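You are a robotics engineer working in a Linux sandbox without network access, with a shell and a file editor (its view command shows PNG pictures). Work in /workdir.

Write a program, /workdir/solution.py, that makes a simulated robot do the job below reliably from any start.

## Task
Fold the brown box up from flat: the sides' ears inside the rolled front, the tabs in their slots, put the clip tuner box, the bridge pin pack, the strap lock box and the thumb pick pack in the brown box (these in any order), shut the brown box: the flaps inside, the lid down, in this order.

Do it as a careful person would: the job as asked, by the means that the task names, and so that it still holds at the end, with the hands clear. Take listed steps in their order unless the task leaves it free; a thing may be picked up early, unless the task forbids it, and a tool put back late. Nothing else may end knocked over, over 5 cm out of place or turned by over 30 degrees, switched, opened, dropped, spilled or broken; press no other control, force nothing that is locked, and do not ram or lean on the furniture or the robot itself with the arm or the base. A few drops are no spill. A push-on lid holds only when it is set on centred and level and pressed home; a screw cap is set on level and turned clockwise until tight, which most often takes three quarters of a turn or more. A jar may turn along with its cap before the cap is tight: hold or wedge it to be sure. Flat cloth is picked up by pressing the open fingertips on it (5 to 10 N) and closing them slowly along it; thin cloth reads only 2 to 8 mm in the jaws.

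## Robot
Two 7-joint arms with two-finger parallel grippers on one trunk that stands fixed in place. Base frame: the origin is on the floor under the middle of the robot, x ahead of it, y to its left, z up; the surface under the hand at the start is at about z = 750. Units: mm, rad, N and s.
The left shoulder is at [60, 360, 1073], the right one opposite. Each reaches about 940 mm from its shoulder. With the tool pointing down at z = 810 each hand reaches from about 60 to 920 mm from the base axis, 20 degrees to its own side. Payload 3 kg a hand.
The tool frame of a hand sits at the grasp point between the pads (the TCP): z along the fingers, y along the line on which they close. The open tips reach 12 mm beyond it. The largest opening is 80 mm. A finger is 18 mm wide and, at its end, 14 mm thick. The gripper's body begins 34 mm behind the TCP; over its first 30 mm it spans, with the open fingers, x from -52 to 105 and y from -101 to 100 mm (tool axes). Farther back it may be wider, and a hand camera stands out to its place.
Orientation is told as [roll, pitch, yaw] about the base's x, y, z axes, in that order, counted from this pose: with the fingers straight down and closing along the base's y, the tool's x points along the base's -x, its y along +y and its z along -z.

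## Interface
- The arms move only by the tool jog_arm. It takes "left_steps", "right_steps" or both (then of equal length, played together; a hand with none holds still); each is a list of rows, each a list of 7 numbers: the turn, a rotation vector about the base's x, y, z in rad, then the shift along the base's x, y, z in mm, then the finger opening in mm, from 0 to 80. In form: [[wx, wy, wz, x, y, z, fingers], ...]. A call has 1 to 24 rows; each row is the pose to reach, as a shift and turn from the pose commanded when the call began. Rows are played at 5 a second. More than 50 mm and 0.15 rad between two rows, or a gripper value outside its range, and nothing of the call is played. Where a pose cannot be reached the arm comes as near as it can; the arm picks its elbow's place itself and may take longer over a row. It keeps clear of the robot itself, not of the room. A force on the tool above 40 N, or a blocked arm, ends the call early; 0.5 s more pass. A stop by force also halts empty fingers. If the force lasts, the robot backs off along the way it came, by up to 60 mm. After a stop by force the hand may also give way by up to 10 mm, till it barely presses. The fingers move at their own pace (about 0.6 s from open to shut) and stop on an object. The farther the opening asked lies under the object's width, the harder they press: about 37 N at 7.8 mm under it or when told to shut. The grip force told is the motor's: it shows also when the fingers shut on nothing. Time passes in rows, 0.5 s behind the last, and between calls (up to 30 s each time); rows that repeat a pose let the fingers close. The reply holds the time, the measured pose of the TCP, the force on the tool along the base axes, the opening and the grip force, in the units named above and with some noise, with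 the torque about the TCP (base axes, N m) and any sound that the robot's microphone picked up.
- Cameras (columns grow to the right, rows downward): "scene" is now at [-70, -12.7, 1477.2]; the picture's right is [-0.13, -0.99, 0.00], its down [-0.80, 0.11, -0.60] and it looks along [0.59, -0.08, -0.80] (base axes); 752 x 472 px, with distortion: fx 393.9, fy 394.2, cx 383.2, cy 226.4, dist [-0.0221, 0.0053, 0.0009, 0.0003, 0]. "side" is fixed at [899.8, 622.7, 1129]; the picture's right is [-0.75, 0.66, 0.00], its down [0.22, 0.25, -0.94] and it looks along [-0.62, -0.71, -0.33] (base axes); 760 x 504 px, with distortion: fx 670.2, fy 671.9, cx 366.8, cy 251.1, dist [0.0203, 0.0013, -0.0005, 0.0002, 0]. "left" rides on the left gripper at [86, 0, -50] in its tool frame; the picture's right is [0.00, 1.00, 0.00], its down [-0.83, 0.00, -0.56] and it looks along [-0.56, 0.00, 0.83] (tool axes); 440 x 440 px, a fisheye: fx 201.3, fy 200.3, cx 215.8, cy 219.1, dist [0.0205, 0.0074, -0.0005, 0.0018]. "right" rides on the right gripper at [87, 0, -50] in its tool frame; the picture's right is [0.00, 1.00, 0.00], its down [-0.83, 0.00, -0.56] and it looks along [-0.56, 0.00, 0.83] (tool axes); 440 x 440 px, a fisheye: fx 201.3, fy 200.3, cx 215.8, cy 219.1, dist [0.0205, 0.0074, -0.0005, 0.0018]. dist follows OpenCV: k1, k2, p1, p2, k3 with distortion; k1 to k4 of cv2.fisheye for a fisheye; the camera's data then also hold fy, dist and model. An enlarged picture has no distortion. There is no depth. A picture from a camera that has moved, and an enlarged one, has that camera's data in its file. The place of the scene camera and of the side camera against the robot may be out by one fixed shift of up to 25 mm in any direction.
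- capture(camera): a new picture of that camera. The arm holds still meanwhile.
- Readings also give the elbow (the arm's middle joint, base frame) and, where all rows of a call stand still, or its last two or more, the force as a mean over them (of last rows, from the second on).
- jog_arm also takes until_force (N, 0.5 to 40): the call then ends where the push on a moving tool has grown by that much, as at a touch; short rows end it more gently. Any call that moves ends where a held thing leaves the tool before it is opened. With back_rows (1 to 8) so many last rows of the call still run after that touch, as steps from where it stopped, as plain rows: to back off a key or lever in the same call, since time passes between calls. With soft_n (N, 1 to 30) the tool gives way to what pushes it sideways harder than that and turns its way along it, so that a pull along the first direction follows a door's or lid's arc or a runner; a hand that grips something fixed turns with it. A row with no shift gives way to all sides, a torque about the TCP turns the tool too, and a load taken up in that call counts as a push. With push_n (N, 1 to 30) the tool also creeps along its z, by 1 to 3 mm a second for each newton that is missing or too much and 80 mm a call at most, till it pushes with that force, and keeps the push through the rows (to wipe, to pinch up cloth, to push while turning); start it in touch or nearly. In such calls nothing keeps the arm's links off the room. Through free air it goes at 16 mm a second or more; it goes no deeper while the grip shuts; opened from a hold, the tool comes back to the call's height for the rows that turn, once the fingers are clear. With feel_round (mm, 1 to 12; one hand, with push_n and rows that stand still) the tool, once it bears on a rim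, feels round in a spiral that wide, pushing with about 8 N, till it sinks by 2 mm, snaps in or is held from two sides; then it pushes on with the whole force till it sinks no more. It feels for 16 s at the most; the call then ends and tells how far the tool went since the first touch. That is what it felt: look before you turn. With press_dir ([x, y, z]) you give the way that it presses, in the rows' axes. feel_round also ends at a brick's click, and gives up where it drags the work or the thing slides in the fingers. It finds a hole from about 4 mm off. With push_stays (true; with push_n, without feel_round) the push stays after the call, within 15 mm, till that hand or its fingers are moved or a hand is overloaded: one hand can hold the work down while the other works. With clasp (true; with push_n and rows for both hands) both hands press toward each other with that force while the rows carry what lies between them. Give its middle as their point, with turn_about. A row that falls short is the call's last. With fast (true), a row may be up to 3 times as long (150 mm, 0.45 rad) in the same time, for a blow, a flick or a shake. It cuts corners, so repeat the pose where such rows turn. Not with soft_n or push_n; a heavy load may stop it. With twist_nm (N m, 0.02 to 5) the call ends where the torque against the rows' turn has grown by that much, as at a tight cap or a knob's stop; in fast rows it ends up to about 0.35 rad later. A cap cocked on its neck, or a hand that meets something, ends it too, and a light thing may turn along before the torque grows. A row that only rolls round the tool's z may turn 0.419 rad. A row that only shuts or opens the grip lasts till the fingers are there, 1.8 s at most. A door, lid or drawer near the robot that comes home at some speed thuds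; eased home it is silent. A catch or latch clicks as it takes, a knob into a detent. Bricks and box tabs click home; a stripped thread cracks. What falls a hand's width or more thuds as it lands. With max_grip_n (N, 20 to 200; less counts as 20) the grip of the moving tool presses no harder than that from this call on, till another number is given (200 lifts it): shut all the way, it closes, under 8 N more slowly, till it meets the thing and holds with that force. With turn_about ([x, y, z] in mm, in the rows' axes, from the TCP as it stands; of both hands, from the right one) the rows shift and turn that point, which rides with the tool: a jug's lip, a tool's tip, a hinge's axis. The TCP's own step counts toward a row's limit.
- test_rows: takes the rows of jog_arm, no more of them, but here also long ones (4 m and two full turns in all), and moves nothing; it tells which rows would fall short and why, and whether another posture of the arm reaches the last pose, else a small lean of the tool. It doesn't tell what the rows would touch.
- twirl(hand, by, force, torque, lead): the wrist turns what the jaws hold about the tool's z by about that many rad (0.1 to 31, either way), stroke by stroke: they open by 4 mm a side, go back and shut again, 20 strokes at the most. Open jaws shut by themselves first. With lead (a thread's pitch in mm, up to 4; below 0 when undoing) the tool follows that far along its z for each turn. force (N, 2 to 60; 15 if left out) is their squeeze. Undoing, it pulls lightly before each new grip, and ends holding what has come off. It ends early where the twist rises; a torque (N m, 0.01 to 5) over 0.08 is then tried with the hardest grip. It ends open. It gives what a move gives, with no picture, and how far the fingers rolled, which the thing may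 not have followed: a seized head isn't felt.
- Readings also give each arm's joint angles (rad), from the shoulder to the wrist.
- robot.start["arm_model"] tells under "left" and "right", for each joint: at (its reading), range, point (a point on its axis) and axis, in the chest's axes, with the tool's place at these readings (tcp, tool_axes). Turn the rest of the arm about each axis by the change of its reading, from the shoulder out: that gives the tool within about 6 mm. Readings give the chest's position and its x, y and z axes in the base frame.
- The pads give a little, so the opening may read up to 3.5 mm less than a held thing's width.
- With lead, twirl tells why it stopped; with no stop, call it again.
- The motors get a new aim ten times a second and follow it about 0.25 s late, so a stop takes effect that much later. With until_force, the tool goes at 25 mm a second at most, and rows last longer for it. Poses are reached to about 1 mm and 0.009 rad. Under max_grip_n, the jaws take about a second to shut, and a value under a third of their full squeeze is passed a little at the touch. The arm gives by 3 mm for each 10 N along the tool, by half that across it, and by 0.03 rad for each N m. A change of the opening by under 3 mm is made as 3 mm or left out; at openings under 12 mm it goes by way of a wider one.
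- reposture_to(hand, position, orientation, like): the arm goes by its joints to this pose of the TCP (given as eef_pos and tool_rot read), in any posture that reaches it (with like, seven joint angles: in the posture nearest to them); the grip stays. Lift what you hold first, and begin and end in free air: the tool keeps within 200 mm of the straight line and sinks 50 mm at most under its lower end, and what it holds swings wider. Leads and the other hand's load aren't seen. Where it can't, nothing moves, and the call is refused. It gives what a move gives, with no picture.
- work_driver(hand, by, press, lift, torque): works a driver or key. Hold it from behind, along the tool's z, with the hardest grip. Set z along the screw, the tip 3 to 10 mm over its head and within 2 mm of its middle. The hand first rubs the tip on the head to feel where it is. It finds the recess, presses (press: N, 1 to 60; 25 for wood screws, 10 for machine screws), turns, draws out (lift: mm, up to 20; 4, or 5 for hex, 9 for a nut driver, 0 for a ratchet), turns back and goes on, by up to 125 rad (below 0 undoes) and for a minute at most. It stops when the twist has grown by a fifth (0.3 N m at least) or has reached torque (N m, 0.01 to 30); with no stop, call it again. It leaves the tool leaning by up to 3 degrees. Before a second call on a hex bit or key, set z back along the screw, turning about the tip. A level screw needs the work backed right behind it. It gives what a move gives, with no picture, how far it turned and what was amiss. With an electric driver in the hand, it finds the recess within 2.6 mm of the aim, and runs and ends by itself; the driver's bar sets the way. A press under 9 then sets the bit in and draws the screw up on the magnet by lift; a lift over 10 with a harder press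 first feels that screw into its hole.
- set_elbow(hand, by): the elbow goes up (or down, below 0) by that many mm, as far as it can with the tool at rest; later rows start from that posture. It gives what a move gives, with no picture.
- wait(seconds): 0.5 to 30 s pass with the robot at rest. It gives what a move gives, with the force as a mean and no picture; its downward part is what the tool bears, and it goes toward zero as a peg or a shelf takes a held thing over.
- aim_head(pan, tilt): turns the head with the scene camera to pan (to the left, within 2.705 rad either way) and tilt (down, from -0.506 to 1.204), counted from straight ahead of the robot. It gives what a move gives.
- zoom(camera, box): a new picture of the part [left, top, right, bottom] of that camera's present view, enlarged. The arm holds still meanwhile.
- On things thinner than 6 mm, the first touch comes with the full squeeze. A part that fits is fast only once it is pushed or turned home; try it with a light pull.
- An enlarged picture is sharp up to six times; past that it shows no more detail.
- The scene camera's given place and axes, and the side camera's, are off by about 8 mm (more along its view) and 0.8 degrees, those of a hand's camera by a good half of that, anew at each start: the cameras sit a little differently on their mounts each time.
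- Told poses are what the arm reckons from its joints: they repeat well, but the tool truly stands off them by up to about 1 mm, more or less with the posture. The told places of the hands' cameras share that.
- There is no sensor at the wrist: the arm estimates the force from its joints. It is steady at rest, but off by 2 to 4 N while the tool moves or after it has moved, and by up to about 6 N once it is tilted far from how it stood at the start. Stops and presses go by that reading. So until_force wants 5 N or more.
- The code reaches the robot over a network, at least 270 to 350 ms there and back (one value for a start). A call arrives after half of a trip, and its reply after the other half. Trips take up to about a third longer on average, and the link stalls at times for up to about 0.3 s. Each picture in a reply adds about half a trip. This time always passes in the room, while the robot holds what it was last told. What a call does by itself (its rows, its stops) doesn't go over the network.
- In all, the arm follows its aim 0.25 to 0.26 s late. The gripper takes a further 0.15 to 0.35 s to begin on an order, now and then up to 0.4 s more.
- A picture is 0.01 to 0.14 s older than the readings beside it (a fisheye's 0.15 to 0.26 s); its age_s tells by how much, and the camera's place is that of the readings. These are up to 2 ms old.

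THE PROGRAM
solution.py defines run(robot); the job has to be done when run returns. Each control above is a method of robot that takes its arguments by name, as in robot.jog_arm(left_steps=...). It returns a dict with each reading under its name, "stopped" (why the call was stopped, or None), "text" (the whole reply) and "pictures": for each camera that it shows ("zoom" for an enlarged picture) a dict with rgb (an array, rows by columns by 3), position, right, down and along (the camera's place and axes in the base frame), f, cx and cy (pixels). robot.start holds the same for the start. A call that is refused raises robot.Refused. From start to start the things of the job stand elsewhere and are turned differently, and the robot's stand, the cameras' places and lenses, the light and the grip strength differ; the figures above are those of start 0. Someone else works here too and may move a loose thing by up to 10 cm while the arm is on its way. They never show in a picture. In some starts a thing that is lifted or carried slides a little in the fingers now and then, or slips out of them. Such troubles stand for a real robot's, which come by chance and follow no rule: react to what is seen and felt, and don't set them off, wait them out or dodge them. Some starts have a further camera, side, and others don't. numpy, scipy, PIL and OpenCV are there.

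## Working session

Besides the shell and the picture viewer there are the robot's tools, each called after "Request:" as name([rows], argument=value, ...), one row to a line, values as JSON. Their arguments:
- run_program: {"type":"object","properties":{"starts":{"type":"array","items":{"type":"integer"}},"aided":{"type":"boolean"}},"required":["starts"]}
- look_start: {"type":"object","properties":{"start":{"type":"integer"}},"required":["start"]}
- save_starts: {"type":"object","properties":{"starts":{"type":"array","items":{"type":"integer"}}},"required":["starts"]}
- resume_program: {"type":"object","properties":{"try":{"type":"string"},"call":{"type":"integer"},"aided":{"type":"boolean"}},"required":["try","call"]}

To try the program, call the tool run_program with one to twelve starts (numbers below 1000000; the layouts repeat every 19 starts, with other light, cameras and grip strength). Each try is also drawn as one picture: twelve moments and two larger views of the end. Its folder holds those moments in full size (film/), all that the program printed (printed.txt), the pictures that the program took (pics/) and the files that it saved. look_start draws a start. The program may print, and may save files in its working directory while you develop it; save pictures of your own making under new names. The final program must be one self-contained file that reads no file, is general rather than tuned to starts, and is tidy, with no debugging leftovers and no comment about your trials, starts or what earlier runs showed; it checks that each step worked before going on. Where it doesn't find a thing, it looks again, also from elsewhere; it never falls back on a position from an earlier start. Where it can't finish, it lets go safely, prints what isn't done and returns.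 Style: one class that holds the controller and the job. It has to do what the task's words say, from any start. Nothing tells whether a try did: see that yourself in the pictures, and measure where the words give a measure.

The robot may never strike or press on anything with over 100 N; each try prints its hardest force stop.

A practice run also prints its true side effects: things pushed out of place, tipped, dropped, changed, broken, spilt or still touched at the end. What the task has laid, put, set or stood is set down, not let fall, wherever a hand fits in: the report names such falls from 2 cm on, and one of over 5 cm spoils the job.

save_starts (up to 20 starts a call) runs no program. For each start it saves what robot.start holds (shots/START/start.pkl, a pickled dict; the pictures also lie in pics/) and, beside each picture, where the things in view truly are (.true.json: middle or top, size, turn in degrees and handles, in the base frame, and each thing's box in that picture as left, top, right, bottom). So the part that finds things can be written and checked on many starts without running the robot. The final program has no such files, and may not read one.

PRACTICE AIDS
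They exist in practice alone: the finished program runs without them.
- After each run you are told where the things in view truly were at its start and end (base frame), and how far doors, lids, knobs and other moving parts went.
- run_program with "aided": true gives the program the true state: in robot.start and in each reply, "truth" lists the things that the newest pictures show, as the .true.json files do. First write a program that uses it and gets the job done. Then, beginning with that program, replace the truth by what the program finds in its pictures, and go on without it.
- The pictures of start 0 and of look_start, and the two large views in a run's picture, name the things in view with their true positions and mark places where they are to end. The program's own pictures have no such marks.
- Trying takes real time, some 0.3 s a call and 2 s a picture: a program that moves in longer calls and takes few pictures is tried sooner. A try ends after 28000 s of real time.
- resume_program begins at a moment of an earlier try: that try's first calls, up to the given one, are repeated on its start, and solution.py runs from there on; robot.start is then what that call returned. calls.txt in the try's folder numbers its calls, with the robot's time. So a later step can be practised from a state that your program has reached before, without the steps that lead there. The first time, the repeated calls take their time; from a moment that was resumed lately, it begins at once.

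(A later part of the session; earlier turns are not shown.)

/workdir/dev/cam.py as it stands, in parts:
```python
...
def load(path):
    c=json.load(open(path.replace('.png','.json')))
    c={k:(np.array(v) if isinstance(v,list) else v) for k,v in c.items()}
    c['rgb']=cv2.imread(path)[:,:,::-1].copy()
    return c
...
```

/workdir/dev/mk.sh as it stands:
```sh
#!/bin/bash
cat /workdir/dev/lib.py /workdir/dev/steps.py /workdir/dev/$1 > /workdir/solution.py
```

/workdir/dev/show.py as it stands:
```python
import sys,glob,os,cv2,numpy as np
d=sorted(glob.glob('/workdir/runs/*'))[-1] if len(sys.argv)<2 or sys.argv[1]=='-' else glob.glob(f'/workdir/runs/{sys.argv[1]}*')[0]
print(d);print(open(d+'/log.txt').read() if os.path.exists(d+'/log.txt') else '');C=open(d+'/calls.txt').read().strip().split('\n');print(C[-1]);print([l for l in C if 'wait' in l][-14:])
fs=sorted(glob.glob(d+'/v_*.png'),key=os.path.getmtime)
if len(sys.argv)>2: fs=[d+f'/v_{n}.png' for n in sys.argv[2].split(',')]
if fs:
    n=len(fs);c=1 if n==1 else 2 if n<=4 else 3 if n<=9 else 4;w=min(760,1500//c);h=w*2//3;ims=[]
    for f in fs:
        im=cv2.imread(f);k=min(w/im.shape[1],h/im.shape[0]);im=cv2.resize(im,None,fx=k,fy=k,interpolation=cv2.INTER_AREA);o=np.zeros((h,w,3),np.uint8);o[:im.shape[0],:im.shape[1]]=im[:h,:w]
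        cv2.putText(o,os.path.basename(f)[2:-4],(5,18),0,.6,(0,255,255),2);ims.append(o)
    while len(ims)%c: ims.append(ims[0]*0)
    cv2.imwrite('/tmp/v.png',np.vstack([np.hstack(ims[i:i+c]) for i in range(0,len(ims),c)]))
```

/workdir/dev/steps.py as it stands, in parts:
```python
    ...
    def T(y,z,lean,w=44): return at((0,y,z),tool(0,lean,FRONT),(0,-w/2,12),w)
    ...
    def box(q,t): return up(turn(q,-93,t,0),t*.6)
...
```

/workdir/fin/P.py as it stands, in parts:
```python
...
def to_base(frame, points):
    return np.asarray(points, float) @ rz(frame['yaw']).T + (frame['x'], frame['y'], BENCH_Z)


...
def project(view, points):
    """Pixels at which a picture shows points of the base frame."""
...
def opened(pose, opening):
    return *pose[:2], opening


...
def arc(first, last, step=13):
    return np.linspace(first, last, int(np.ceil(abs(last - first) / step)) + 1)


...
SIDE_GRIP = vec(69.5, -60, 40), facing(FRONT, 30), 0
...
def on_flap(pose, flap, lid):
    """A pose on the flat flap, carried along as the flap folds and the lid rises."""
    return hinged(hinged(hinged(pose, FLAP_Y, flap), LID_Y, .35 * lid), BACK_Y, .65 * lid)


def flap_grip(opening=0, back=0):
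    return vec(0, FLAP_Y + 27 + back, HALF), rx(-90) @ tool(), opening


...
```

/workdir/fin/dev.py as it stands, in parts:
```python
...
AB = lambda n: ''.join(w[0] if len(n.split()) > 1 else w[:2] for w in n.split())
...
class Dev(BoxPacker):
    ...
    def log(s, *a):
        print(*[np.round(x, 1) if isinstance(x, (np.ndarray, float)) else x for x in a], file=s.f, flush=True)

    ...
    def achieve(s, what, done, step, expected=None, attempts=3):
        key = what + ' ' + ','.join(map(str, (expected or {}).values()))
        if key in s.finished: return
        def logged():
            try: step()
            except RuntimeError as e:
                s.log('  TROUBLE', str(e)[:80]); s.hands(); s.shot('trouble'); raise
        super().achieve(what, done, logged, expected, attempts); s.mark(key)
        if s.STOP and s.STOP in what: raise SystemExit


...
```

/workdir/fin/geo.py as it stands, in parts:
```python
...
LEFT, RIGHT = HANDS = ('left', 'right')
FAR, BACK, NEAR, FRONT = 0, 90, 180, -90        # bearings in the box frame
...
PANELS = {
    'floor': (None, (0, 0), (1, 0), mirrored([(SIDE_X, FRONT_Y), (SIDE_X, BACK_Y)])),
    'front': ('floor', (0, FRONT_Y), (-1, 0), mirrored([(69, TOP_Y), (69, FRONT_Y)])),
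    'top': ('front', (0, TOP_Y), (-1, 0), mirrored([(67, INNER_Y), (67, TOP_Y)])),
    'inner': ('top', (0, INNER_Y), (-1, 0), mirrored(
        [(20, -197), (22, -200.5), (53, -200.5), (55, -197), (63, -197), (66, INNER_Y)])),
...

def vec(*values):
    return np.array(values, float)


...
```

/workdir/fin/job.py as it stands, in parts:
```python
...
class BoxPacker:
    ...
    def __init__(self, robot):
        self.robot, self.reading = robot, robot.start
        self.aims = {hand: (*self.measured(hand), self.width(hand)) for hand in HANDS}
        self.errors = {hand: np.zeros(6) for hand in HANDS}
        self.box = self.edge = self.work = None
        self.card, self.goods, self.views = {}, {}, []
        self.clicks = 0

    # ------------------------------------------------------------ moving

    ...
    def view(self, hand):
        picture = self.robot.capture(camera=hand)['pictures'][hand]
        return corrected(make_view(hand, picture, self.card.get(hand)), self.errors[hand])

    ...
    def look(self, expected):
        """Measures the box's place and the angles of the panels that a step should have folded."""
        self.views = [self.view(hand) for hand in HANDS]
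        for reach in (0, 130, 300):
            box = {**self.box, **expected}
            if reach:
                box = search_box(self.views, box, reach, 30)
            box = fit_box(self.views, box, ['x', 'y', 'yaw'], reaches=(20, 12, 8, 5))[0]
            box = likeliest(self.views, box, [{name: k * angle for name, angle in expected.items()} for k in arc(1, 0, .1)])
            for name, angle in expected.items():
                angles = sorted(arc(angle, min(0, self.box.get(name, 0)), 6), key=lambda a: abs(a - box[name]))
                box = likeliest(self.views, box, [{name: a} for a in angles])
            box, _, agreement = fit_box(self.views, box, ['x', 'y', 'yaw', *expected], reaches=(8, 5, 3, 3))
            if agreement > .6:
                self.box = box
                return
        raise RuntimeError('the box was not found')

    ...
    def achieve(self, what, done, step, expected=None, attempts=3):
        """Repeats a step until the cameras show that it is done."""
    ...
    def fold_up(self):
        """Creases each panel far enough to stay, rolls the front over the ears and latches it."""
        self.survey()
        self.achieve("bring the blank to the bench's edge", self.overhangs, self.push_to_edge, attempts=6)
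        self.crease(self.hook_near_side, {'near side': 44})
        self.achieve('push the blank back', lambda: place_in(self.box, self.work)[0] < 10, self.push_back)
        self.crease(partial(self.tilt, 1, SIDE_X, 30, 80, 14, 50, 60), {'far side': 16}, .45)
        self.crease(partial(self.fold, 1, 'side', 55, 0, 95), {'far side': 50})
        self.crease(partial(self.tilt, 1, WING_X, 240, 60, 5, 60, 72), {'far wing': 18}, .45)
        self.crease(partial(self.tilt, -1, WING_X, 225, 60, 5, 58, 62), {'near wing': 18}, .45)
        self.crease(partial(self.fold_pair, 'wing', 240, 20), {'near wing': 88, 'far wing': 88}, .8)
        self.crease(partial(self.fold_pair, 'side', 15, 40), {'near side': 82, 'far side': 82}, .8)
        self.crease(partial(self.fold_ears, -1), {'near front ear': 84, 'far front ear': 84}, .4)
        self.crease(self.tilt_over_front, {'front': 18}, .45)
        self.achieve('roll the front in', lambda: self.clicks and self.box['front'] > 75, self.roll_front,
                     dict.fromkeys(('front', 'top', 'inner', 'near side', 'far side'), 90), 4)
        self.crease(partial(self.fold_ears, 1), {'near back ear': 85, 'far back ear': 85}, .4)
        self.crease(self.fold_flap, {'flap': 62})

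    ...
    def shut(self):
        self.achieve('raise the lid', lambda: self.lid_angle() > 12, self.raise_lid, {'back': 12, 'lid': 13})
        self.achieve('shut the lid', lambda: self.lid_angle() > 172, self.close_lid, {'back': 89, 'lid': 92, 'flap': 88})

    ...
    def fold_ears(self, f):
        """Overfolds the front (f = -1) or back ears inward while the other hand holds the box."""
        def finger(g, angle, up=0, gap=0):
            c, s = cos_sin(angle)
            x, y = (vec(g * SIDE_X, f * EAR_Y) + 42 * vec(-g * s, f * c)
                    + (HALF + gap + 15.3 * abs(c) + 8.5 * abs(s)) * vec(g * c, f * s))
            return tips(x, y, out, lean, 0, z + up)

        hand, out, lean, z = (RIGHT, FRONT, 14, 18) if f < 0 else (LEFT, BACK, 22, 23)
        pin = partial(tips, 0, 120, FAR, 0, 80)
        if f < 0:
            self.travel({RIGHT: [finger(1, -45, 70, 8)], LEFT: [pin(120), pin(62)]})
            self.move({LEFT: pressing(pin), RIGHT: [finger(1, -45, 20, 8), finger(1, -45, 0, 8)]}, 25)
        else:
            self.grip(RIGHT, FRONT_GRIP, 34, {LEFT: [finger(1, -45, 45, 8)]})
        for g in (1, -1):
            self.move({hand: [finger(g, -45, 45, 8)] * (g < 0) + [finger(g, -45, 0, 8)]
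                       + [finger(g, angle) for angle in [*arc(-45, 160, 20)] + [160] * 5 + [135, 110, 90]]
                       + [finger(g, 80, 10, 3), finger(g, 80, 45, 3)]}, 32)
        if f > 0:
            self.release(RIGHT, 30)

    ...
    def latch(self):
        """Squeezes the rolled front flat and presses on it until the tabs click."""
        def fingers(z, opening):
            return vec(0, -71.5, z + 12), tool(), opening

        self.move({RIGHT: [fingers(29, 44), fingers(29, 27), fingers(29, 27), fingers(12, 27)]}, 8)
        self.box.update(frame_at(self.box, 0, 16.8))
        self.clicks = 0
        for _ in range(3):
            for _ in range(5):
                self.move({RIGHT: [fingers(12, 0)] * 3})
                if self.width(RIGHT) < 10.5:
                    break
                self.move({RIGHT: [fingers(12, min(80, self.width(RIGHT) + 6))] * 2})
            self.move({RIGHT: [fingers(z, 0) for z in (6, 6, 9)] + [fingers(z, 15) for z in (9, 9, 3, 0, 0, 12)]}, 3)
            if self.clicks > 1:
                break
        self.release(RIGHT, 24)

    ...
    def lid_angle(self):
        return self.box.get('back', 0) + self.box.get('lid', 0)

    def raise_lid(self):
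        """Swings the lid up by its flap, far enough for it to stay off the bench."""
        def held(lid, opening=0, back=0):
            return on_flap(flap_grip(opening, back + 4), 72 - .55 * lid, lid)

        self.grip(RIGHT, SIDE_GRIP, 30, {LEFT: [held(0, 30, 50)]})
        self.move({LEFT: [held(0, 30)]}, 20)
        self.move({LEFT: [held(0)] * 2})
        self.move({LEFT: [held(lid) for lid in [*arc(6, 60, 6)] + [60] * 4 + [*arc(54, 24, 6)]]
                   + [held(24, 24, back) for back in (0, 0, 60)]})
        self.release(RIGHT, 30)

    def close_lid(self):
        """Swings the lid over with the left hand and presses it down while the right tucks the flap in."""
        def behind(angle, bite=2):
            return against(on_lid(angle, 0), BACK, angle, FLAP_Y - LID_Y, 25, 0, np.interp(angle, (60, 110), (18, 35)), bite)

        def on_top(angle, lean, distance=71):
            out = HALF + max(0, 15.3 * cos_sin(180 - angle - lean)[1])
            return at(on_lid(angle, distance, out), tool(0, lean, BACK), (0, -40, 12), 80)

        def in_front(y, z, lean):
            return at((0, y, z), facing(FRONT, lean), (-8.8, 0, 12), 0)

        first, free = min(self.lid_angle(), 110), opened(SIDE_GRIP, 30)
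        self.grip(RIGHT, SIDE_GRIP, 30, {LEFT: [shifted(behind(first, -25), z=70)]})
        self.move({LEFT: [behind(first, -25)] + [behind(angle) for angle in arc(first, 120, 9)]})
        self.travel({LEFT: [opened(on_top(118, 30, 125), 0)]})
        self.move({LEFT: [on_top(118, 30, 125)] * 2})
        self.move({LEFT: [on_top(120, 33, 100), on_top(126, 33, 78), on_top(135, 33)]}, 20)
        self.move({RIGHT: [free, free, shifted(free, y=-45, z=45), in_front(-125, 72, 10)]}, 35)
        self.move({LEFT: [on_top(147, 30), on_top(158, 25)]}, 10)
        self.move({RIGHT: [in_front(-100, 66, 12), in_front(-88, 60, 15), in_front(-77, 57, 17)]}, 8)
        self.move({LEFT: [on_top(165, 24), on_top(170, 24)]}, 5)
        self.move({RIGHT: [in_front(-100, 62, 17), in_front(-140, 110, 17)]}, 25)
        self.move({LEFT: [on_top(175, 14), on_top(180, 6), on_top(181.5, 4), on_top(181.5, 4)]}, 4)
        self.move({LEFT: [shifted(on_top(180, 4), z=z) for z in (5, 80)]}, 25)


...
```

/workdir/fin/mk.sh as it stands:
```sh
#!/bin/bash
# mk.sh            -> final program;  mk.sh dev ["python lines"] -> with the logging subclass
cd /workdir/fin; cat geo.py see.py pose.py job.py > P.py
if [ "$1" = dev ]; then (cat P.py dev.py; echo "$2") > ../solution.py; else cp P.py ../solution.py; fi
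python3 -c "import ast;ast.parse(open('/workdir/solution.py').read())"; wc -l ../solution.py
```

View /tmp/v.png

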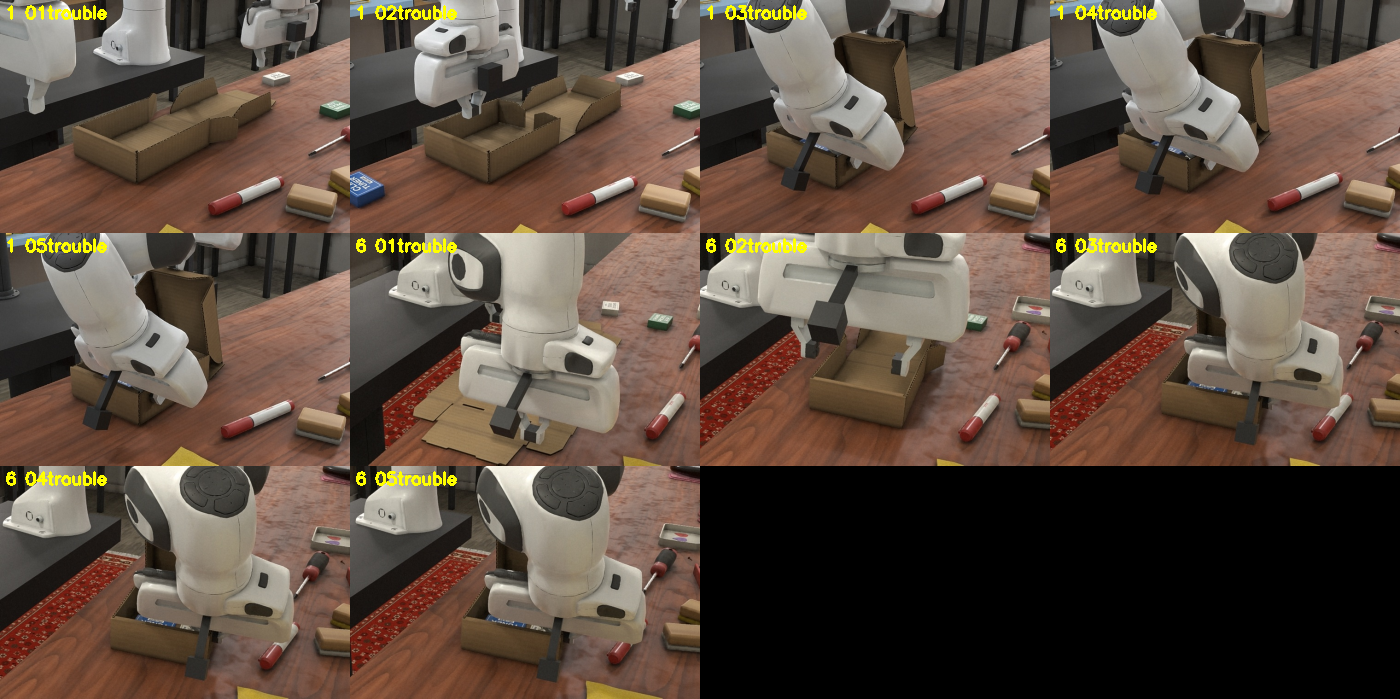

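```bash
cd /workdir/fin; python3 - <<'E'
import pickle
for st in (1,6):
    L=pickle.load(open(f'/workdir/runs/063_start{st}/looks.pkl','rb'))
    for i,l in enumerate(L[-14:]):
        t=l['truth'] or {}
        print(st,i,list(l['expected'])[:2],{k:(l['T'][k]['now'],k in t) for k in('near back ear','far back ear','back') if k in l['T']})
E
ls ../runs/063_start1 | head -30; grep -n -i "ear" ../runs/063_start1/*.txt | grep -v "^../runs/063_start1/log" | head
```

```text
1 0 ['front'] {'back': (-0.0, False)}
1 1 ['front', 'top'] {'back': (-0.0, False)}
1 2 ['near back ear', 'far back ear'] {'back': (-0.0, False)}
1 3 ['near back ear', 'far back ear'] {'back': (-0.0, False)}
1 4 ['flap'] {'back': (-0.0, False)}
1 5 [] {'near back ear': (79.8, False), 'far back ear': (84.7, False), 'back': (2.0, False)}
1 6 [] {'near back ear': (79.8, False), 'far back ear': (84.7, False), 'back': (2.0, False)}
1 7 [] {'near back ear': (79.8, False), 'far back ear': (84.7, False), 'back': (1.9, False)}
1 8 [] {'near back ear': (79.8, False), 'far back ear': (84.7, False), 'back': (1.9, False)}
1 9 [] {'near back ear': (79.8, False), 'far back ear': (82.3, False), 'back': (1.9, False)}
1 10 ['back', 'lid'] {'near back ear': (79.8, False), 'far back ear': (82.3, False), 'back': (1.9, False)}
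1 11 ['back', 'lid'] {'near back ear': (79.8, False), 'far back ear': (82.3, False), 'back': (1.9, False)}
1 12 ['back', 'lid'] {'near back ear': (79.8, False), 'far back ear': (82.3, False), 'back': (1.9, False)}
1 13 ['back', 'lid'] {'near back ear': (79.8, False), 'far back ear': (82.3, False), 'back': (1.9, False)}
6 0 ['near front ear', 'far front ear'] {'near back ear': (0.0, False), 'far back ear': (0.0, False), 'back': (0.1, False)}
6 1 ['front'] {'near back ear': (0.0, False), 'far back ear': (0.0, False), 'back': (0.1, False)}
6 2 ['front', 'top'] {'near back ear': (0.0, False), 'far back ear': (0.0, False), 'back': (0.1, False)}
6 3 ['near back ear', 'far back ear'] {'near back ear': (0.0, False), 'far back ear': (0.0, False), 'back': (0.1, False)}
6 4 ['near back ear', 'far back ear'] {'near back ear': (0.0, False), 'far back ear': (0.0, False), 'back': (0.1, False)}
6 5 ['flap'] {'near back ear': (0.0, False), 'far back ear': (0.0, False), 'back': (0.1, False)}
6 6 [] {'near back ear': (81.2, False), 'far back ear': (81.9, False), 'back': (0.1, False)}
6 7 [] {'near back ear': (81.2, False), 'far back ear': (81.9, False), 'back': (0.1, False)}
6 8 [] {'near back ear': (81.2, False), 'far back ear': (81.9, False), 'back': (0.1, False)}
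6 9 [] {'near back ear': (81.2, False), 'far back ear': (79.2, False), 'back': (0.1, False)}
6 10 ['back', 'lid'] {'near back ear': (81.2, False), 'far back ear': (79.2, False), 'back': (0.1, False)}
6 11 ['back', 'lid'] {'near back ear': (81.2, False), 'far back ear': (79.2, False), 'back': (0.1, False)}
6 12 ['back', 'lid'] {'near back ear': (81.2, False), 'far back ear': (79.2, False), 'back': (0.1, False)}
6 13 ['back', 'lid'] {'near back ear': (81.2, False), 'far back ear': (79.2, False), 'back': (0.1, False)}
calls.txt
film
film.png
log.txt
looks.pkl
pics
printed.txt
solution.py
state.pkl
v_01trouble.jpg
v_02trouble.jpg
v_03trouble.jpg
v_04trouble.jpg
v_05trouble.jpg
v_06end.jpg
../runs/063_start1/printed.txt:1:Trouble while trying to fold the near back ear and far back ear: the bridge pin pack has moved
```

```bash
cd /workdir/fin; cp -r /workdir/fin /workdir/fin_063 2>/dev/null; python3 - <<'E'
import re
s=open('job.py').read()
s=s.replace("""        hand, out, lean, z = (RIGHT, FRONT, 14, 18) if f < 0 else (LEFT, BACK, 22, 23)
""","""        hand, out, lean, z, top = (RIGHT, FRONT, 14, 18, 160) if f < 0 else (LEFT, BACK, 22, 23, 178)
""")
s=s.replace("[*arc(-45, 160, 20)] + [160] * 5 + [135, 110, 90]]","[*arc(-45, top, 20)] + [top] * 5 + [*arc(top - 25, 90, 25)]]")
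s=s.replace("""        self.achieve('roll the front in', lambda: self.clicks and self.box['front'] > 75, self.roll_front,
                     dict.fromkeys(('front', 'top', 'inner', 'near side', 'far side'), 90), 4)
""","""        self.achieve('roll the front in', lambda: self.clicks, self.roll_front, ROLLED, 4)
""")
s=s.replace("""        self.views = [self.view(hand) for hand in HANDS]
        for reach in (0, 130, 300):
""","""        self.views = [self.view(hand) for hand in HANDS]
        if self.clicks:
            self.box.update(ROLLED)
            expected = {name: angle for name, angle in expected.items() if name not in ROLLED}
        for reach in (0, 130, 300):
""")
s=s.replace("""        self.clicks = 0
        for _ in range(3):
            for _ in range(5):""","""        for cycle in range(3):
            for _ in range(5):""")
s=s.replace("            if self.clicks > 1:\n","            if cycle and self.clicks > 1:\n")
open('job.py','w').write(s)
g=open('geo.py').read()
g=g.replace("""

def vec(*values):""","""
ROLLED = dict.fromkeys(('front', 'top', 'inner', 'near side', 'far side', 'near front ear', 'far front ear'), 90)


def vec(*values):""")
open('geo.py','w').write(g)
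d=open('dev.py').read()
d=d.replace("key = what + ' ' + ','.join(map(str, (expected or {}).values()))\n        if key in s.finished: return","key = what + ' ' + ','.join(map(str, (expected or {}).values()))\n        if key in s.finished or 'roll' in what and s.clicks: return")
open('dev.py','w').write(d)
E
cat >> dev.py <<'E'


def ears_shot(s):
    s.fresh = set(); s.robot.zoom(camera='scene', box=(lambda u, v: [int(u - 45), int(v - 30), int(u + 45), int(v + 30)])(*project({**s.scams['scene'], 'axes': np.array([s.scams['scene'][k] for k in ('right', 'down', 'along')]).T}, to_base(s.box, (0, 88, 30)))))
    s.log('  ears', s.now, *[f"{AB(n)}={s.T[n]['now']:.0f}" for n in PANELS if n in s.fresh and 'now' in s.T[n] and ('back' in n or n in ('lid', 'flap'))])
E
./mk.sh dev "
def _pack(s):
    s.look({}); ears_shot(s)
    for _ in range(3): s.robot.wait(seconds=30); ears_shot(s)
Dev.pack=_pack; Dev.SHOTS=('close_lid','raise_lid'); Dev.clear_way=lambda s:None
_ff=Dev.fold_flap
def _f(s): ears_shot(s); _ff(s)
Dev.fold_flap=_f
_fe=Dev.fold_ears
def _e(s,f): s.look({}); _fe(s,f)
Dev.fold_ears=_e"
```

```text
1481 ../solution.py
```

Request:
resume_program(try="063_start1", call=177, aided=true)

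```text
start 1: the program ran to its end; ended at 647 s after 97 calls; force stops 0; side effects: none; picture: runs/064_start1/film.png
truly, at the start (base frame, mm): brown box middle [479.0, -80.0, 751.0], turned -3.0 degrees; clip tuner box middle [502.0, -350.0, 759.0], turned -58.0 degrees; brown box inside top [479.0, -78.0, 753.0], turned -3.0 degrees; bridge pin pack middle [468.0, 353.0, 758.0], turned -96.0 degrees; strap lock box middle [630.0, -351.0, 759.0], turned -79.0 degrees; thumb pick pack middle [622.0, 331.0, 758.0], turned -98.0 degrees; brown box lid flap middle [496.0, 255.0, 751.0], turned to 0.0 degrees (shut 90.0, open 0.0); brown box lid middle [490.0, 148.0, 751.0], turned to 0.0 degrees (shut 90.0, open 0.0); brown box left lid wing middle [407.0, 156.0, 751.0], turned to 0.0 degrees (shut 90.0, open 0.0); brown box right lid wing middle [575.0, 147.0, 751.0], turned to 0.0 degrees (shut 90.0, open 0.0); brown box inner wall middle [470.0, -253.0, 751.0], turned to 0.0 degrees (shut 90.0, open 0.0); brown box wall top middle [472.0, -225.0, 751.0], turned to -0.0 degrees (shut 90.0, open 0.0); brown box front wall middle [473.0, -197.0, 751.0], turned to -0.0 degrees (shut 90.0, open 0.0); brown box back wall middle [485.0, 37.0, 751.0], turned to -0.0 degrees (shut 90.0, open 0.0); cross screwdriver middle [695.0, 220.0, 765.0], turned -97.0 degrees; brown box left front ear middle [379.0, -193.0, 751.0], turned to -0.0 degrees (shut 90.0, open 0.0)
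truly, at the end (base frame, mm): brown box middle [479.0, -50.0, 751.0], turned 3.0 degrees; clip tuner box middle [428.0, -365.0, 759.0], turned -179.0 degrees; brown box inside top [479.0, -49.0, 753.0], turned 3.0 degrees; bridge pin pack middle [468.0, 353.0, 758.0], turned -96.0 degrees; strap lock box middle [630.0, -351.0, 759.0], turned -79.0 degrees; thumb pick pack middle [622.0, 331.0, 758.0], turned -98.0 degrees; brown box lid flap middle [461.0, 267.0, 811.0], turned to 58.8 degrees (shut 90.0, open 0.0); brown box wall top middle [484.0, -139.0, 802.0], turned to 84.2 degrees (shut 90.0, open 0.0); brown box right front ear middle [524.0, -136.0, 777.0], turned to 89.6 degrees (shut 90.0, open 0.0); brown box front wall middle [484.0, -142.0, 777.0], turned to 89.5 degrees (shut 90.0, open 0.0); brown box inner wall middle [484.0, -135.0, 777.0], turned to 95.0 degrees (shut 90.0, open 0.0); brown box left front ear middle [444.0, -141.0, 777.0], turned to 89.6 degrees (shut 90.0, open 0.0); brown box right lid wing middle [531.0, 179.0, 797.0], turned to 86.7 degrees (shut 90.0, open 0.0); brown box lid middle [466.0, 175.0, 777.0], turned to -1.7 degrees (shut 90.0, open 0.0); brown box left lid wing middle [400.0, 171.0, 797.0], turned to 85.9 degrees (shut 90.0, open 0.0); brown box right side middle [548.0, -46.0, 777.0], turned to 89.7 degrees (shut 90.0, open 0.0)
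truly, parts that move: brown box lid flap turns from 90 (shut) to 0 (open) degrees: 0 at the start, 0 to 94.4 on the way, 58.8 at the end; brown box lid turns from 90 (shut) to 0 (open) degrees: 0 at the start, -3.2 to 8.6 on the way, -1.7 at the end; brown box left lid wing turns from 90 (shut) to 0 (open) degrees: 0 at the start, -0.1 to 159 on the way, 85.9 at the end; brown box right lid wing turns from 90 (shut) to 0 (open) degrees: 0 at the start, -0.1 to 160 on the way, 86.7 at the end; brown box inner wall turns from 90 (shut) to 0 (open) degrees: 0 at the start, 0 to 103.9 on the way, 95 at the end; brown box wall top turns from 90 (shut) to 0 (open) degrees: -0 at the start, -0 to 97.4 on the way, 84.2 at the end; brown box front wall turns from 90 (shut) to 0 (open) degrees: -0 at the start, -0.1 to 90.2 on the way, 89.5 at the end; brown box back wall turns from 90 (shut) to 0 (open) degrees: -0 at the start, -0 to 18.5 on the way, 5.2 at the end
Not done: shutting the box (could not raise the lid).
```

```bash
cd /workdir/fin; python3 show.py 64 -p "0[3-9]raise|1[0-1]raise" | grep -v "reposture\|^     " | cut -c1-200 | head -50
```

```text
== 064_start1
resumed ir/runs/063_start1/state.pkl ['roll the front in 90,90,90,90,90']
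 384.8 at(108,-53,3.0) moved(-2,-0,-0.3) err(2.3,-0.6,-0.2) q0.76 F1,1
 418.0 at(108,-54,3.2) moved(-0,-1,0.2) err(2.3,-0.2,0.1) fbe=85 nbe=85 q0.91 F2,2 #196 near back ear
  ears 422.1 li=-2 fl=0
 454.8 at(108,-56,3.3) moved(0,-2,0.1) err(2.6,-0.9,0.2) fl=57/63 q0.93 F4,4 #214 flap 62
 458.6 at(108,-56,3.3) moved(-0,-0,0.0) err(2.5,-1.1,0.2) q0.92 F2,2
  ears 458.6 li=-1 fl=63
  ears 492.5 li=-1 fl=63
  ears 523.9 li=-1 fl=63
  ears 555.4 li=-1 fl=63
  shot 1 raise_lid fr=90 to=84 in=95 li=-1 fl=63 fs=89 fw=87 ffe=90 nw=86 nfe=90 [1. 2. 2.] 1.0
  shot 2 raise_lid fr=90 to=84 in=95 li=-1 fl=72 fs=89 fw=87 ffe=90 nw=86 nfe=90 [1. 2. 2.] 1.0
  shot 3 raise_lid fr=90 to=84 in=95 fl=60 fs=89 ffe=90 fbe=90 ns=89 nfe=90 [1. 2. 2.] 0.0
 580.3 at(110,-55,3.6) moved(3,1,0.4) err(2.0,-1.0,0.5) ba=5 li=5/-2 q0.91 F3,3
  shot 4 raise_lid fr=90 to=84 in=95 li=-3 fl=60 fs=90 fw=87 ffe=90 nw=86 nfe=90 [0. 1. 2.] -1.0
  shot 5 raise_lid fr=90 to=84 in=95 li=-3 fl=68 fs=90 fw=87 ffe=90 nw=86 nfe=90 [0. 4. 2.] -1.0
  shot 6 raise_lid fr=90 to=84 in=95 fl=59 fs=90 ffe=90 fbe=90 ns=89 nfe=90 [0. 3. 6.] -1.0
 607.7 at(112,-53,3.4) moved(2,2,-0.3) err(2.1,-1.0,0.2) ba=6 li=4/-2 q0.80 F5,3
  shot 7 raise_lid fr=90 to=84 in=95 li=-3 fl=59 fs=90 fw=87 ffe=90 nw=86 nfe=90 [1. 1. 2.] 0.0
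  shot 8 raise_lid fr=90 to=84 in=95 li=-3 fl=68 fs=90 fw=87 ffe=90 nw=86 nfe=90 [1. 5. 2.] 0.0
  shot 9 raise_lid fr=90 to=84 in=95 fl=59 fs=90 ffe=90 fbe=90 ns=89 nfe=90 [1. 3. 6.] 0.0
 636.5 at(115,-51,3.5) moved(3,1,0.1) err(2.0,-1.5,0.4) ba=7 li=4/-2 q0.83 F6,5
  shot 10 end fr=90 to=84 in=95 li=-2 fl=59 fs=90 fw=87 ffe=90 nw=86 nfe=90 [-2.  1.  1.] 0.0
END 646.7 14
```

View /tmp/v.png

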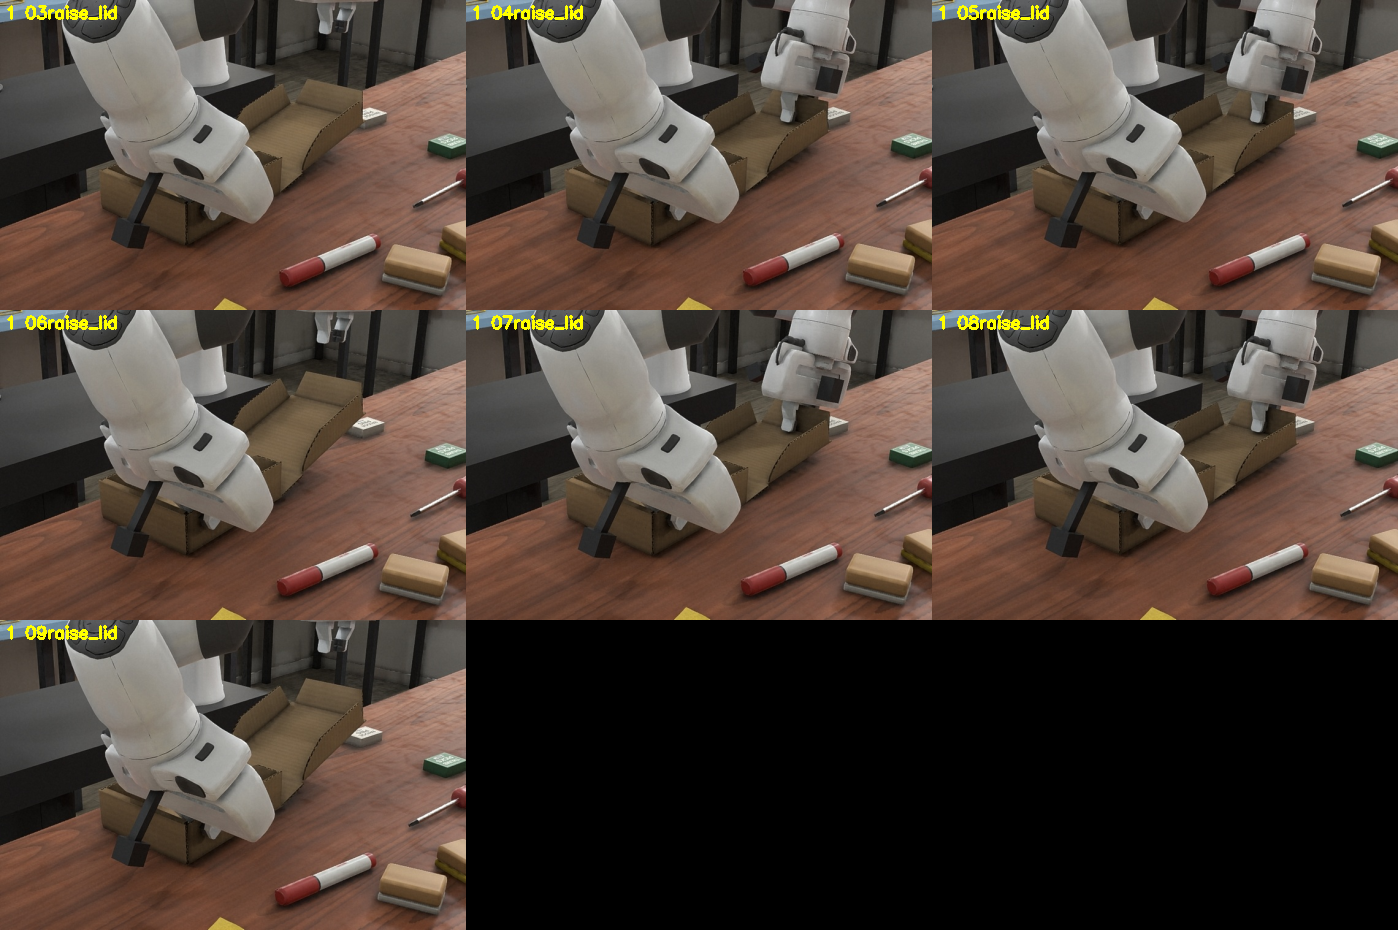

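```bash
cd /workdir/fin; python3 - <<'E'
s=open('job.py').read()
s=s.replace("return on_flap(flap_grip(opening, back + 4), 72 - .55 * lid, lid)","return on_flap(flap_grip(opening, back + 4), 72 - .42 * lid, lid)")
s=s.replace("""[*arc(6, 60, 6)] + [60] * 4 + [*arc(54, 24, 6)]]
                   + [held(24, 24, back) for back in (0, 0, 60)]})""","""[*arc(6, 96, 9)] + [96] * 6 + [*arc(87, 33, 9)]]
                   + [held(33, 24, back) for back in (0, 0, 60)]})""")
s=s.replace("self.raise_lid, {'back': 12, 'lid': 13})","self.raise_lid, {'back': 24, 'lid': 6})")
s=s.replace("first, free = min(self.lid_angle(), 110), opened(SIDE_GRIP, 30)","first, free = min(self.lid_angle() - 4, 110), opened(SIDE_GRIP, 30)")
open('job.py','w').write(s)
E
./mk.sh dev "Dev.pack=lambda s:None; Dev.SHOTS=('close_lid','raise_lid'); Dev.clear_way=lambda s:None"
```

```text
1471 ../solution.py
```

Request:
resume_program(try="064_start1", call=214, aided=true)

```text
start 1: the program ran to its end; ended at 596 s after 83 calls; force stops 3, the hardest at 51 N; side effects: none; picture: runs/065_start1/film.png
truly, at the start (base frame, mm): brown box middle [479.0, -80.0, 751.0], turned -3.0 degrees; clip tuner box middle [502.0, -350.0, 759.0], turned -58.0 degrees; brown box inside top [479.0, -78.0, 753.0], turned -3.0 degrees; bridge pin pack middle [468.0, 353.0, 758.0], turned -96.0 degrees; strap lock box middle [630.0, -351.0, 759.0], turned -79.0 degrees; thumb pick pack middle [622.0, 331.0, 758.0], turned -98.0 degrees; brown box lid flap middle [496.0, 255.0, 751.0], turned to 0.0 degrees (shut 90.0, open 0.0); brown box lid middle [490.0, 148.0, 751.0], turned to 0.0 degrees (shut 90.0, open 0.0); brown box left lid wing middle [407.0, 156.0, 751.0], turned to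 0.0 degrees (shut 90.0, open 0.0); brown box right lid wing middle [575.0, 147.0, 751.0], turned to 0.0 degrees (shut 90.0, open 0.0); brown box inner wall middle [470.0, -253.0, 751.0], turned to 0.0 degrees (shut 90.0, open 0.0); brown box wall top middle [472.0, -225.0, 751.0], turned to -0.0 degrees (shut 90.0, open 0.0); brown box front wall middle [473.0, -197.0, 751.0], turned to -0.0 degrees (shut 90.0, open 0.0); brown box back wall middle [485.0, 37.0, 751.0], turned to -0.0 degrees (shut 90.0, open 0.0); cross screwdriver middle [695.0, 220.0, 765.0], turned -97.0 degrees; brown box left front ear middle [379.0, -193.0, 751.0], turned to -0.0 degrees (shut 90.0, open 0.0)
truly, at the end (base frame, mm): brown box middle [390.0, -168.0, 751.0], turned -9.0 degrees; clip tuner box middle [428.0, -365.0, 759.0], turned -179.0 degrees; brown box inside top [390.0, -166.0, 753.0], turned -9.0 degrees; bridge pin pack middle [435.0, 414.0, 758.0], turned -92.0 degrees; strap lock box middle [630.0, -351.0, 759.0], turned -79.0 degrees; thumb pick pack middle [622.0, 331.0, 758.0], turned -98.0 degrees; brown box wall top middle [376.0, -255.0, 802.0], turned to 84.2 degrees (shut 90.0, open 0.0); brown box lid flap middle [422.0, 36.0, 944.0], turned to -82.9 degrees (shut 90.0, open 0.0); brown box right front ear middle [416.0, -261.0, 777.0], turned to 89.6 degrees (shut 90.0, open 0.0); brown box front wall middle [376.0, -258.0, 777.0], turned to 89.5 degrees (shut 90.0, open 0.0); brown box inner wall middle [377.0, -251.0, 777.0], turned to 95.0 degrees (shut 90.0, open 0.0); brown box right side middle [458.0, -178.0, 777.0], turned to 89.2 degrees (shut 90.0, open 0.0); brown box lid middle [414.0, -12.0, 867.0], turned to 28.0 degrees (shut 90.0, open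 0.0); brown box left lid wing middle [346.0, -19.0, 877.0], turned to 85.7 degrees (shut 90.0, open 0.0); brown box right lid wing middle [481.0, -40.0, 877.0], turned to 72.0 degrees (shut 90.0, open 0.0); brown box left side middle [321.0, -157.0, 777.0], turned to 88.9 degrees (shut 90.0, open 0.0)
truly, parts that move: brown box lid flap turns from 90 (shut) to 0 (open) degrees: 0 at the start, -140 to 94.4 on the way, -82.9 at the end; brown box lid turns from 90 (shut) to 0 (open) degrees: 0 at the start, -1.9 to 59.6 on the way, 28 at the end; brown box left lid wing turns from 90 (shut) to 0 (open) degrees: 0 at the start, 0 to 86 on the way, 85.7 at the end; brown box right lid wing turns from 90 (shut) to 0 (open) degrees: 0 at the start, 0 to 86.8 on the way, 72 at the end; brown box inner wall turns from 90 (shut) to 0 (open) degrees: 0 at the start, 0 to 95.6 on the way, 95 at the end; brown box wall top turns from 90 (shut) to 0 (open) degrees: -0 at the start, -0 to 85 on the way, 84.2 at the end; brown box front wall turns from 90 (shut) to 0 (open) degrees: -0 at the start, -0 to 89.6 on the way, 89.5 at the end; brown box back wall turns from 90 (shut) to 0 (open) degrees: -0 at the start, -0 to 90.7 on the way, 64.8 at the end
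Trouble while trying to raise the lid: out of reach
Trouble while trying to shut the lid: stopped in row 4 (left hand): the force on the tool passed its limit at 51 N (the readings are from after the stop); the commanded pose is now the measured one
Trouble while trying to shut the lid: stopped in row 4 (left hand): the force on the tool passed its limit at 51 N (the readings are from after the stop); the commanded pose is now the measured one
Trouble while trying to shut the lid: stopped in row 10 (left hand): the force on the tool passed its limit at 44 N (the readings are from after the stop); the commanded pose is now the measured one
Not done: shutting the box (could not shut the lid).
```

```bash
cd /workdir/fin; python3 show.py - -p "0[3-9]|1[0-4]" | grep -v "reposture" | cut -c1-200 | head -50
```

```text
== 065_start1
resumed ir/runs/064_start1/state.pkl ['fold the flap 62']
  shot 1 raise_lid fr=90 to=84 in=95 li=-1 fl=63 fs=89 fw=87 ns=89 nw=86 [0. 1. 2.] 1.0
     l[  0 324  31] w29.4 F[ 2 -1  0] q[-1.1  0.7  1.   2.6 -1.1  0.3  0.8] r[ 70 -60  40] w2.6 F[1 0 2] q[-1.9 -0.7  2.3  2.2  1.6  1.  -2.4]
  shot 2 raise_lid fr=90 to=84 in=95 li=-1 fl=71 fs=89 fw=87 ns=89 nw=86 [0. 1. 2.] 1.0
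     l[  0 324  31] w2.6 F[ 4 -1  2] q[-1.1  0.7  0.9  2.6 -1.1  0.3  0.9] r[ 70 -60  40] w2.6 F[1 0 2] q[-1.9 -0.7  2.3  2.2  1.6  1.  -2.4]
  ! 473.0 raise_lid:1278 left hand out of reach, approached as far as the arm can: row 10 (row 10: the arm would meet the other arm; short by 21.0 mm and 0.052 rad)
     l[  0 133 241] w2.6 F[3 3 4] q[-0.4  0.4  1.2  2.  -0.7  1.5  1.2] r[ 70 -60  40] w2.6 F[-1 -3  0] q[-1.9 -0.7  2.3  2.2  1.6  1.  -2.4]
  TROUBLE out of reach
     l[  0 133 241] w2.6 F[3 3 4] q[-0.4  0.4  1.2  2.  -0.7  1.5  1.2] r[ 70 -60  40] w2.6 F[-1 -3  0] q[-1.9 -0.7  2.3  2.2  1.6  1.  -2.4]
  shot 3 trouble fr=90 to=84 in=95 li=14 fl=41 fs=90 fw=87 ns=89 nw=86 [ 0. -0.  2.] 1.0
  ! 474.7 let_go:761 left hand out of reach, approached as far as the arm can: row 1 (row 1: the arm would meet the other arm; short by 5.0 mm and 0.0 rad)
     l[  0 133 241] w2.6 F[3 3 3] q[-0.4  0.4  1.2  2.  -0.7  1.5  1.2] r[ 69 -61  40] w2.6 F[ 0 -4  0] q[-1.9 -0.7  2.3  2.2  1.6  1.  -2.4]
 491.0 at(46,33,-9.4) moved(-56,92,-12.7) err(1.6,-0.9,0.5) ba=24/23 li=-3/-1 q1.00 F5,4 #237 raise the lid 24,6
  shot 4 close_lid fr=90 to=84 in=95 li=28 fl=-74 fs=90 fw=87 ffe=90 fbe=90 nw=86 [1. 0. 2.] 1.0
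     l[  0  44 177] w0.0 F[1 3 1] q[-1.1  1.   1.5  2.6 -1.   0.7 -0.5] r[ 69 -60  40] w2.6 F[ 2 -3  0] q[-1.6 -0.7  2.3  2.3  1.8  0.8 -2.2]
  shot 5 close_lid fr=90 to=84 in=95 ba=90 li=24 fl=-36 fs=92 fw=86 nw=86 nbe=92 [1. 0. 5.] 1.0
     l[ -1  91 156] w79.9 F[2 1 0] q[-1.2  0.8  1.5  2.7 -0.7  0.4  0.6] r[ 69 -60  40] w2.6 F[ 2 -1  1] q[-1.6 -0.7  2.3  2.3  1.8  0.8 -2.2]
  shot 6 close_lid fr=90 to=84 in=95 ba=91 li=40 fs=90 fw=86 fbe=91 nw=86 nbe=92 [ 1. -2.  1.] 1.0
     l[ 0 86 96] w79.9 F[0 5 9] q[-1.   0.8  1.2  2.6 -0.7  0.3  0.6] r[ 70 -61  40] w2.6 F[ 2 -2  1] q[-1.6 -0.7  2.3  2.3  1.8  0.8 -2.2]
  shot 7 close_lid fr=90 to=84 in=95 ba=91 li=40 fw=84 fbe=91 ns=89 nw=86 nbe=92 [ 1. -4.  1.] 0.0
     l[ 0 86 95] w79.9 F[2 3 8] q[-1.   0.8  1.2  2.6 -0.7  0.3  0.6] r[   0 -136   82] w0.0 F[ 2 -1  1] q[-1.2 -0.4  2.   2.6  1.3  0.5 -1.7]
  ! 517.6 close_lid:1301 stopped in row 4 (left hand): the force on the tool passed its limit at 51 N (the readings
     l[ 2 72 93] w79.9 F[ 2 -2  3] q[-1.   0.8  1.2  2.6 -0.7  0.2  0.6] r[   1 -138   82] w0.0 F[ 1 -2  0] q[-1.2 -0.4  2.   2.6  1.3  0.5 -1.7]
  TROUBLE stopped in row 4 (left hand): the force on the tool passed its limit at 51 N (th
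     l[ 2 72 93] w79.9 F[ 2 -2  3] q[-1.   0.8  1.2  2.6 -0.7  0.2  0.6] r[   1 -138   82] w0.0 F[ 1 -2  0] q[-1.2 -0.4  2.   2.6  1.3  0.5 -1.7]
  shot 8 trouble fr=90 to=84 in=95 ba=91 li=37 fw=80 ffe=90 fbe=94 nw=86 nbe=94 [  3. -25.   1.] 0.0
 527.4 at(35,-69,-8.5) moved(5,-103,0.9) err(1.6,-0.2,0.3) ba=28 li=29 fl=35/-37 q0.69 F10,4
  shot 9 close_lid fr=90 to=84 in=95 li=30 fl=-73 fs=89 fw=80 ffe=90 fbe=90 nw=86 [-1.  0.  1.] 1.0
     l[  0  42 177] w0.0 F[2 1 2] q[-0.7  0.8  1.4  2.4 -0.9  0.5 -0.4] r[ 69 -60  40] w2.6 F[ 2 -1  3] q[-1.6 -0.7  2.1  2.5  1.8  0.9 -2.4]
  shot 10 close_lid fr=90 to=84 in=95 ba=85 li=33 fl=-36 fs=92 fw=80 nw=86 nbe=92 [-1.  0.  3.] 1.0
     l[  0  90 156] w79.9 F[2 0 0] q[-0.8  0.6  1.4  2.6 -0.5  0.3  0.7] r[ 69 -60  40] w2.6 F[ 1 -2  2] q[-1.6 -0.7  2.1  2.5  1.8  0.9 -2.4]
  shot 11 close_lid fr=90 to=84 in=95 ba=91 li=41 fs=90 ffe=90 fbe=92 nw=86 nbe=92 [ 1. -1.  1.] 1.0
     l[ 1 85 96] w79.9 F[-1  7 12] q[-0.6  0.7  1.1  2.6 -0.5  0.1  0.7] r[ 69 -62  40] w2.6 F[ 4 -5  1] q[-1.6 -0.7  2.1  2.5  1.8  0.9 -2.4]
  shot 12 close_lid fr=90 to=84 in=95 ba=91 li=41 fw=78 ffe=90 fbe=92 nw=86 nbe=92 [ 0. -7.  1.] 0.0
     l[ 1 84 94] w79.9 F[1 2 6] q[-0.6  0.7  1.1  2.6 -0.5  0.1  0.7] r[   0 -136   82] w0.0 F[ 2 -1  0] q[-1.1 -0.5  1.7  2.8  1.4  0.6 -2. ]
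  ! 552.9 close_lid:1301 stopped in row 4 (left hand): the force on the tool passed its limit at 51 N (the readings
     l[ 3 68 91] w79.9 F[ 3 -2  3] q[-0.5  0.7  1.   2.5 -0.5  0.1  0.7] r[  -1 -138   82] w0.0 F[ 1 -2 -1] q[-1.1 -0.5  1.7  2.8  1.4  0.6 -2. ]
  TROUBLE stopped in row 4 (left hand): the force on the tool passed its limit at 51 N (th
     l[ 3 68 91] w79.9 F[ 3 -2  3] q[-0.5  0.7  1.   2.5 -0.5  0.1  0.7] r[  -1 -138   82] w0.0 F[ 1 -2 -1] q[-1.1 -0.5  1.7  2.8  1.4  0.6 -2. ]
  shot 13 trouble fr=89 to=84 in=95 ba=90 li=36 fw=74 ffe=90 fbe=90 nw=86 nbe=93 [  2. -36.   1.] 0.0
 562.2 at(24,-158,-9.1) moved(2,-89,-0.5) err(1.4,-0.8,-0.2) ba=26 li=36 fl=35/-37 fw=87/74 q0.61 F13,6
  ! 573.8 close_lid:1296 stopped in row 10 (left hand): the force on the tool passed its limit at 44 N (the reading
     l[  0  62 192] w0.0 F[2 1 2] q[-0.5  1.   1.4  2.3 -1.1  0.7 -0.2] r[ 72 -70  40] w2.6 F[ 1 -1  1] q[-1.8 -0.5  2.1  2.6  1.7  0.9 -2.6]
  TROUBLE stopped in row 10 (left hand): the force on the tool passed its limit at 44 N (t
     l[  0  62 192] w0.0 F[2 1 2] q[-0.5  1.   1.4  2.3 -1.1  0.7 -0.2] r[ 72 -70  40] w2.6 F[ 1 -1  1] q[-1.8 -0.5  2.1  2.6  1.7  0.9 -2.6]
  shot 14 trouble fr=90 to=84 in=95 li=60 fl=-140 fs=89 fw=72 ffe=90 fbe=90 nw=86 [  2. -10.   1.] 0.0
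 585.6 at(26,-168,-8.5) moved(4,-10,0.6) err(1.2,0.1,0.4) ba=38 li=30/28 fl=35/-83 fw=87/72 q0.82 F5,3
  shot 15 end fr=90 to=84 in=95 li=28 fl=-83 fs=89 fw=72 ffe=90 ns=89 nw=86 [-1. -0.  1.] 0.0
END 594.9 13
```

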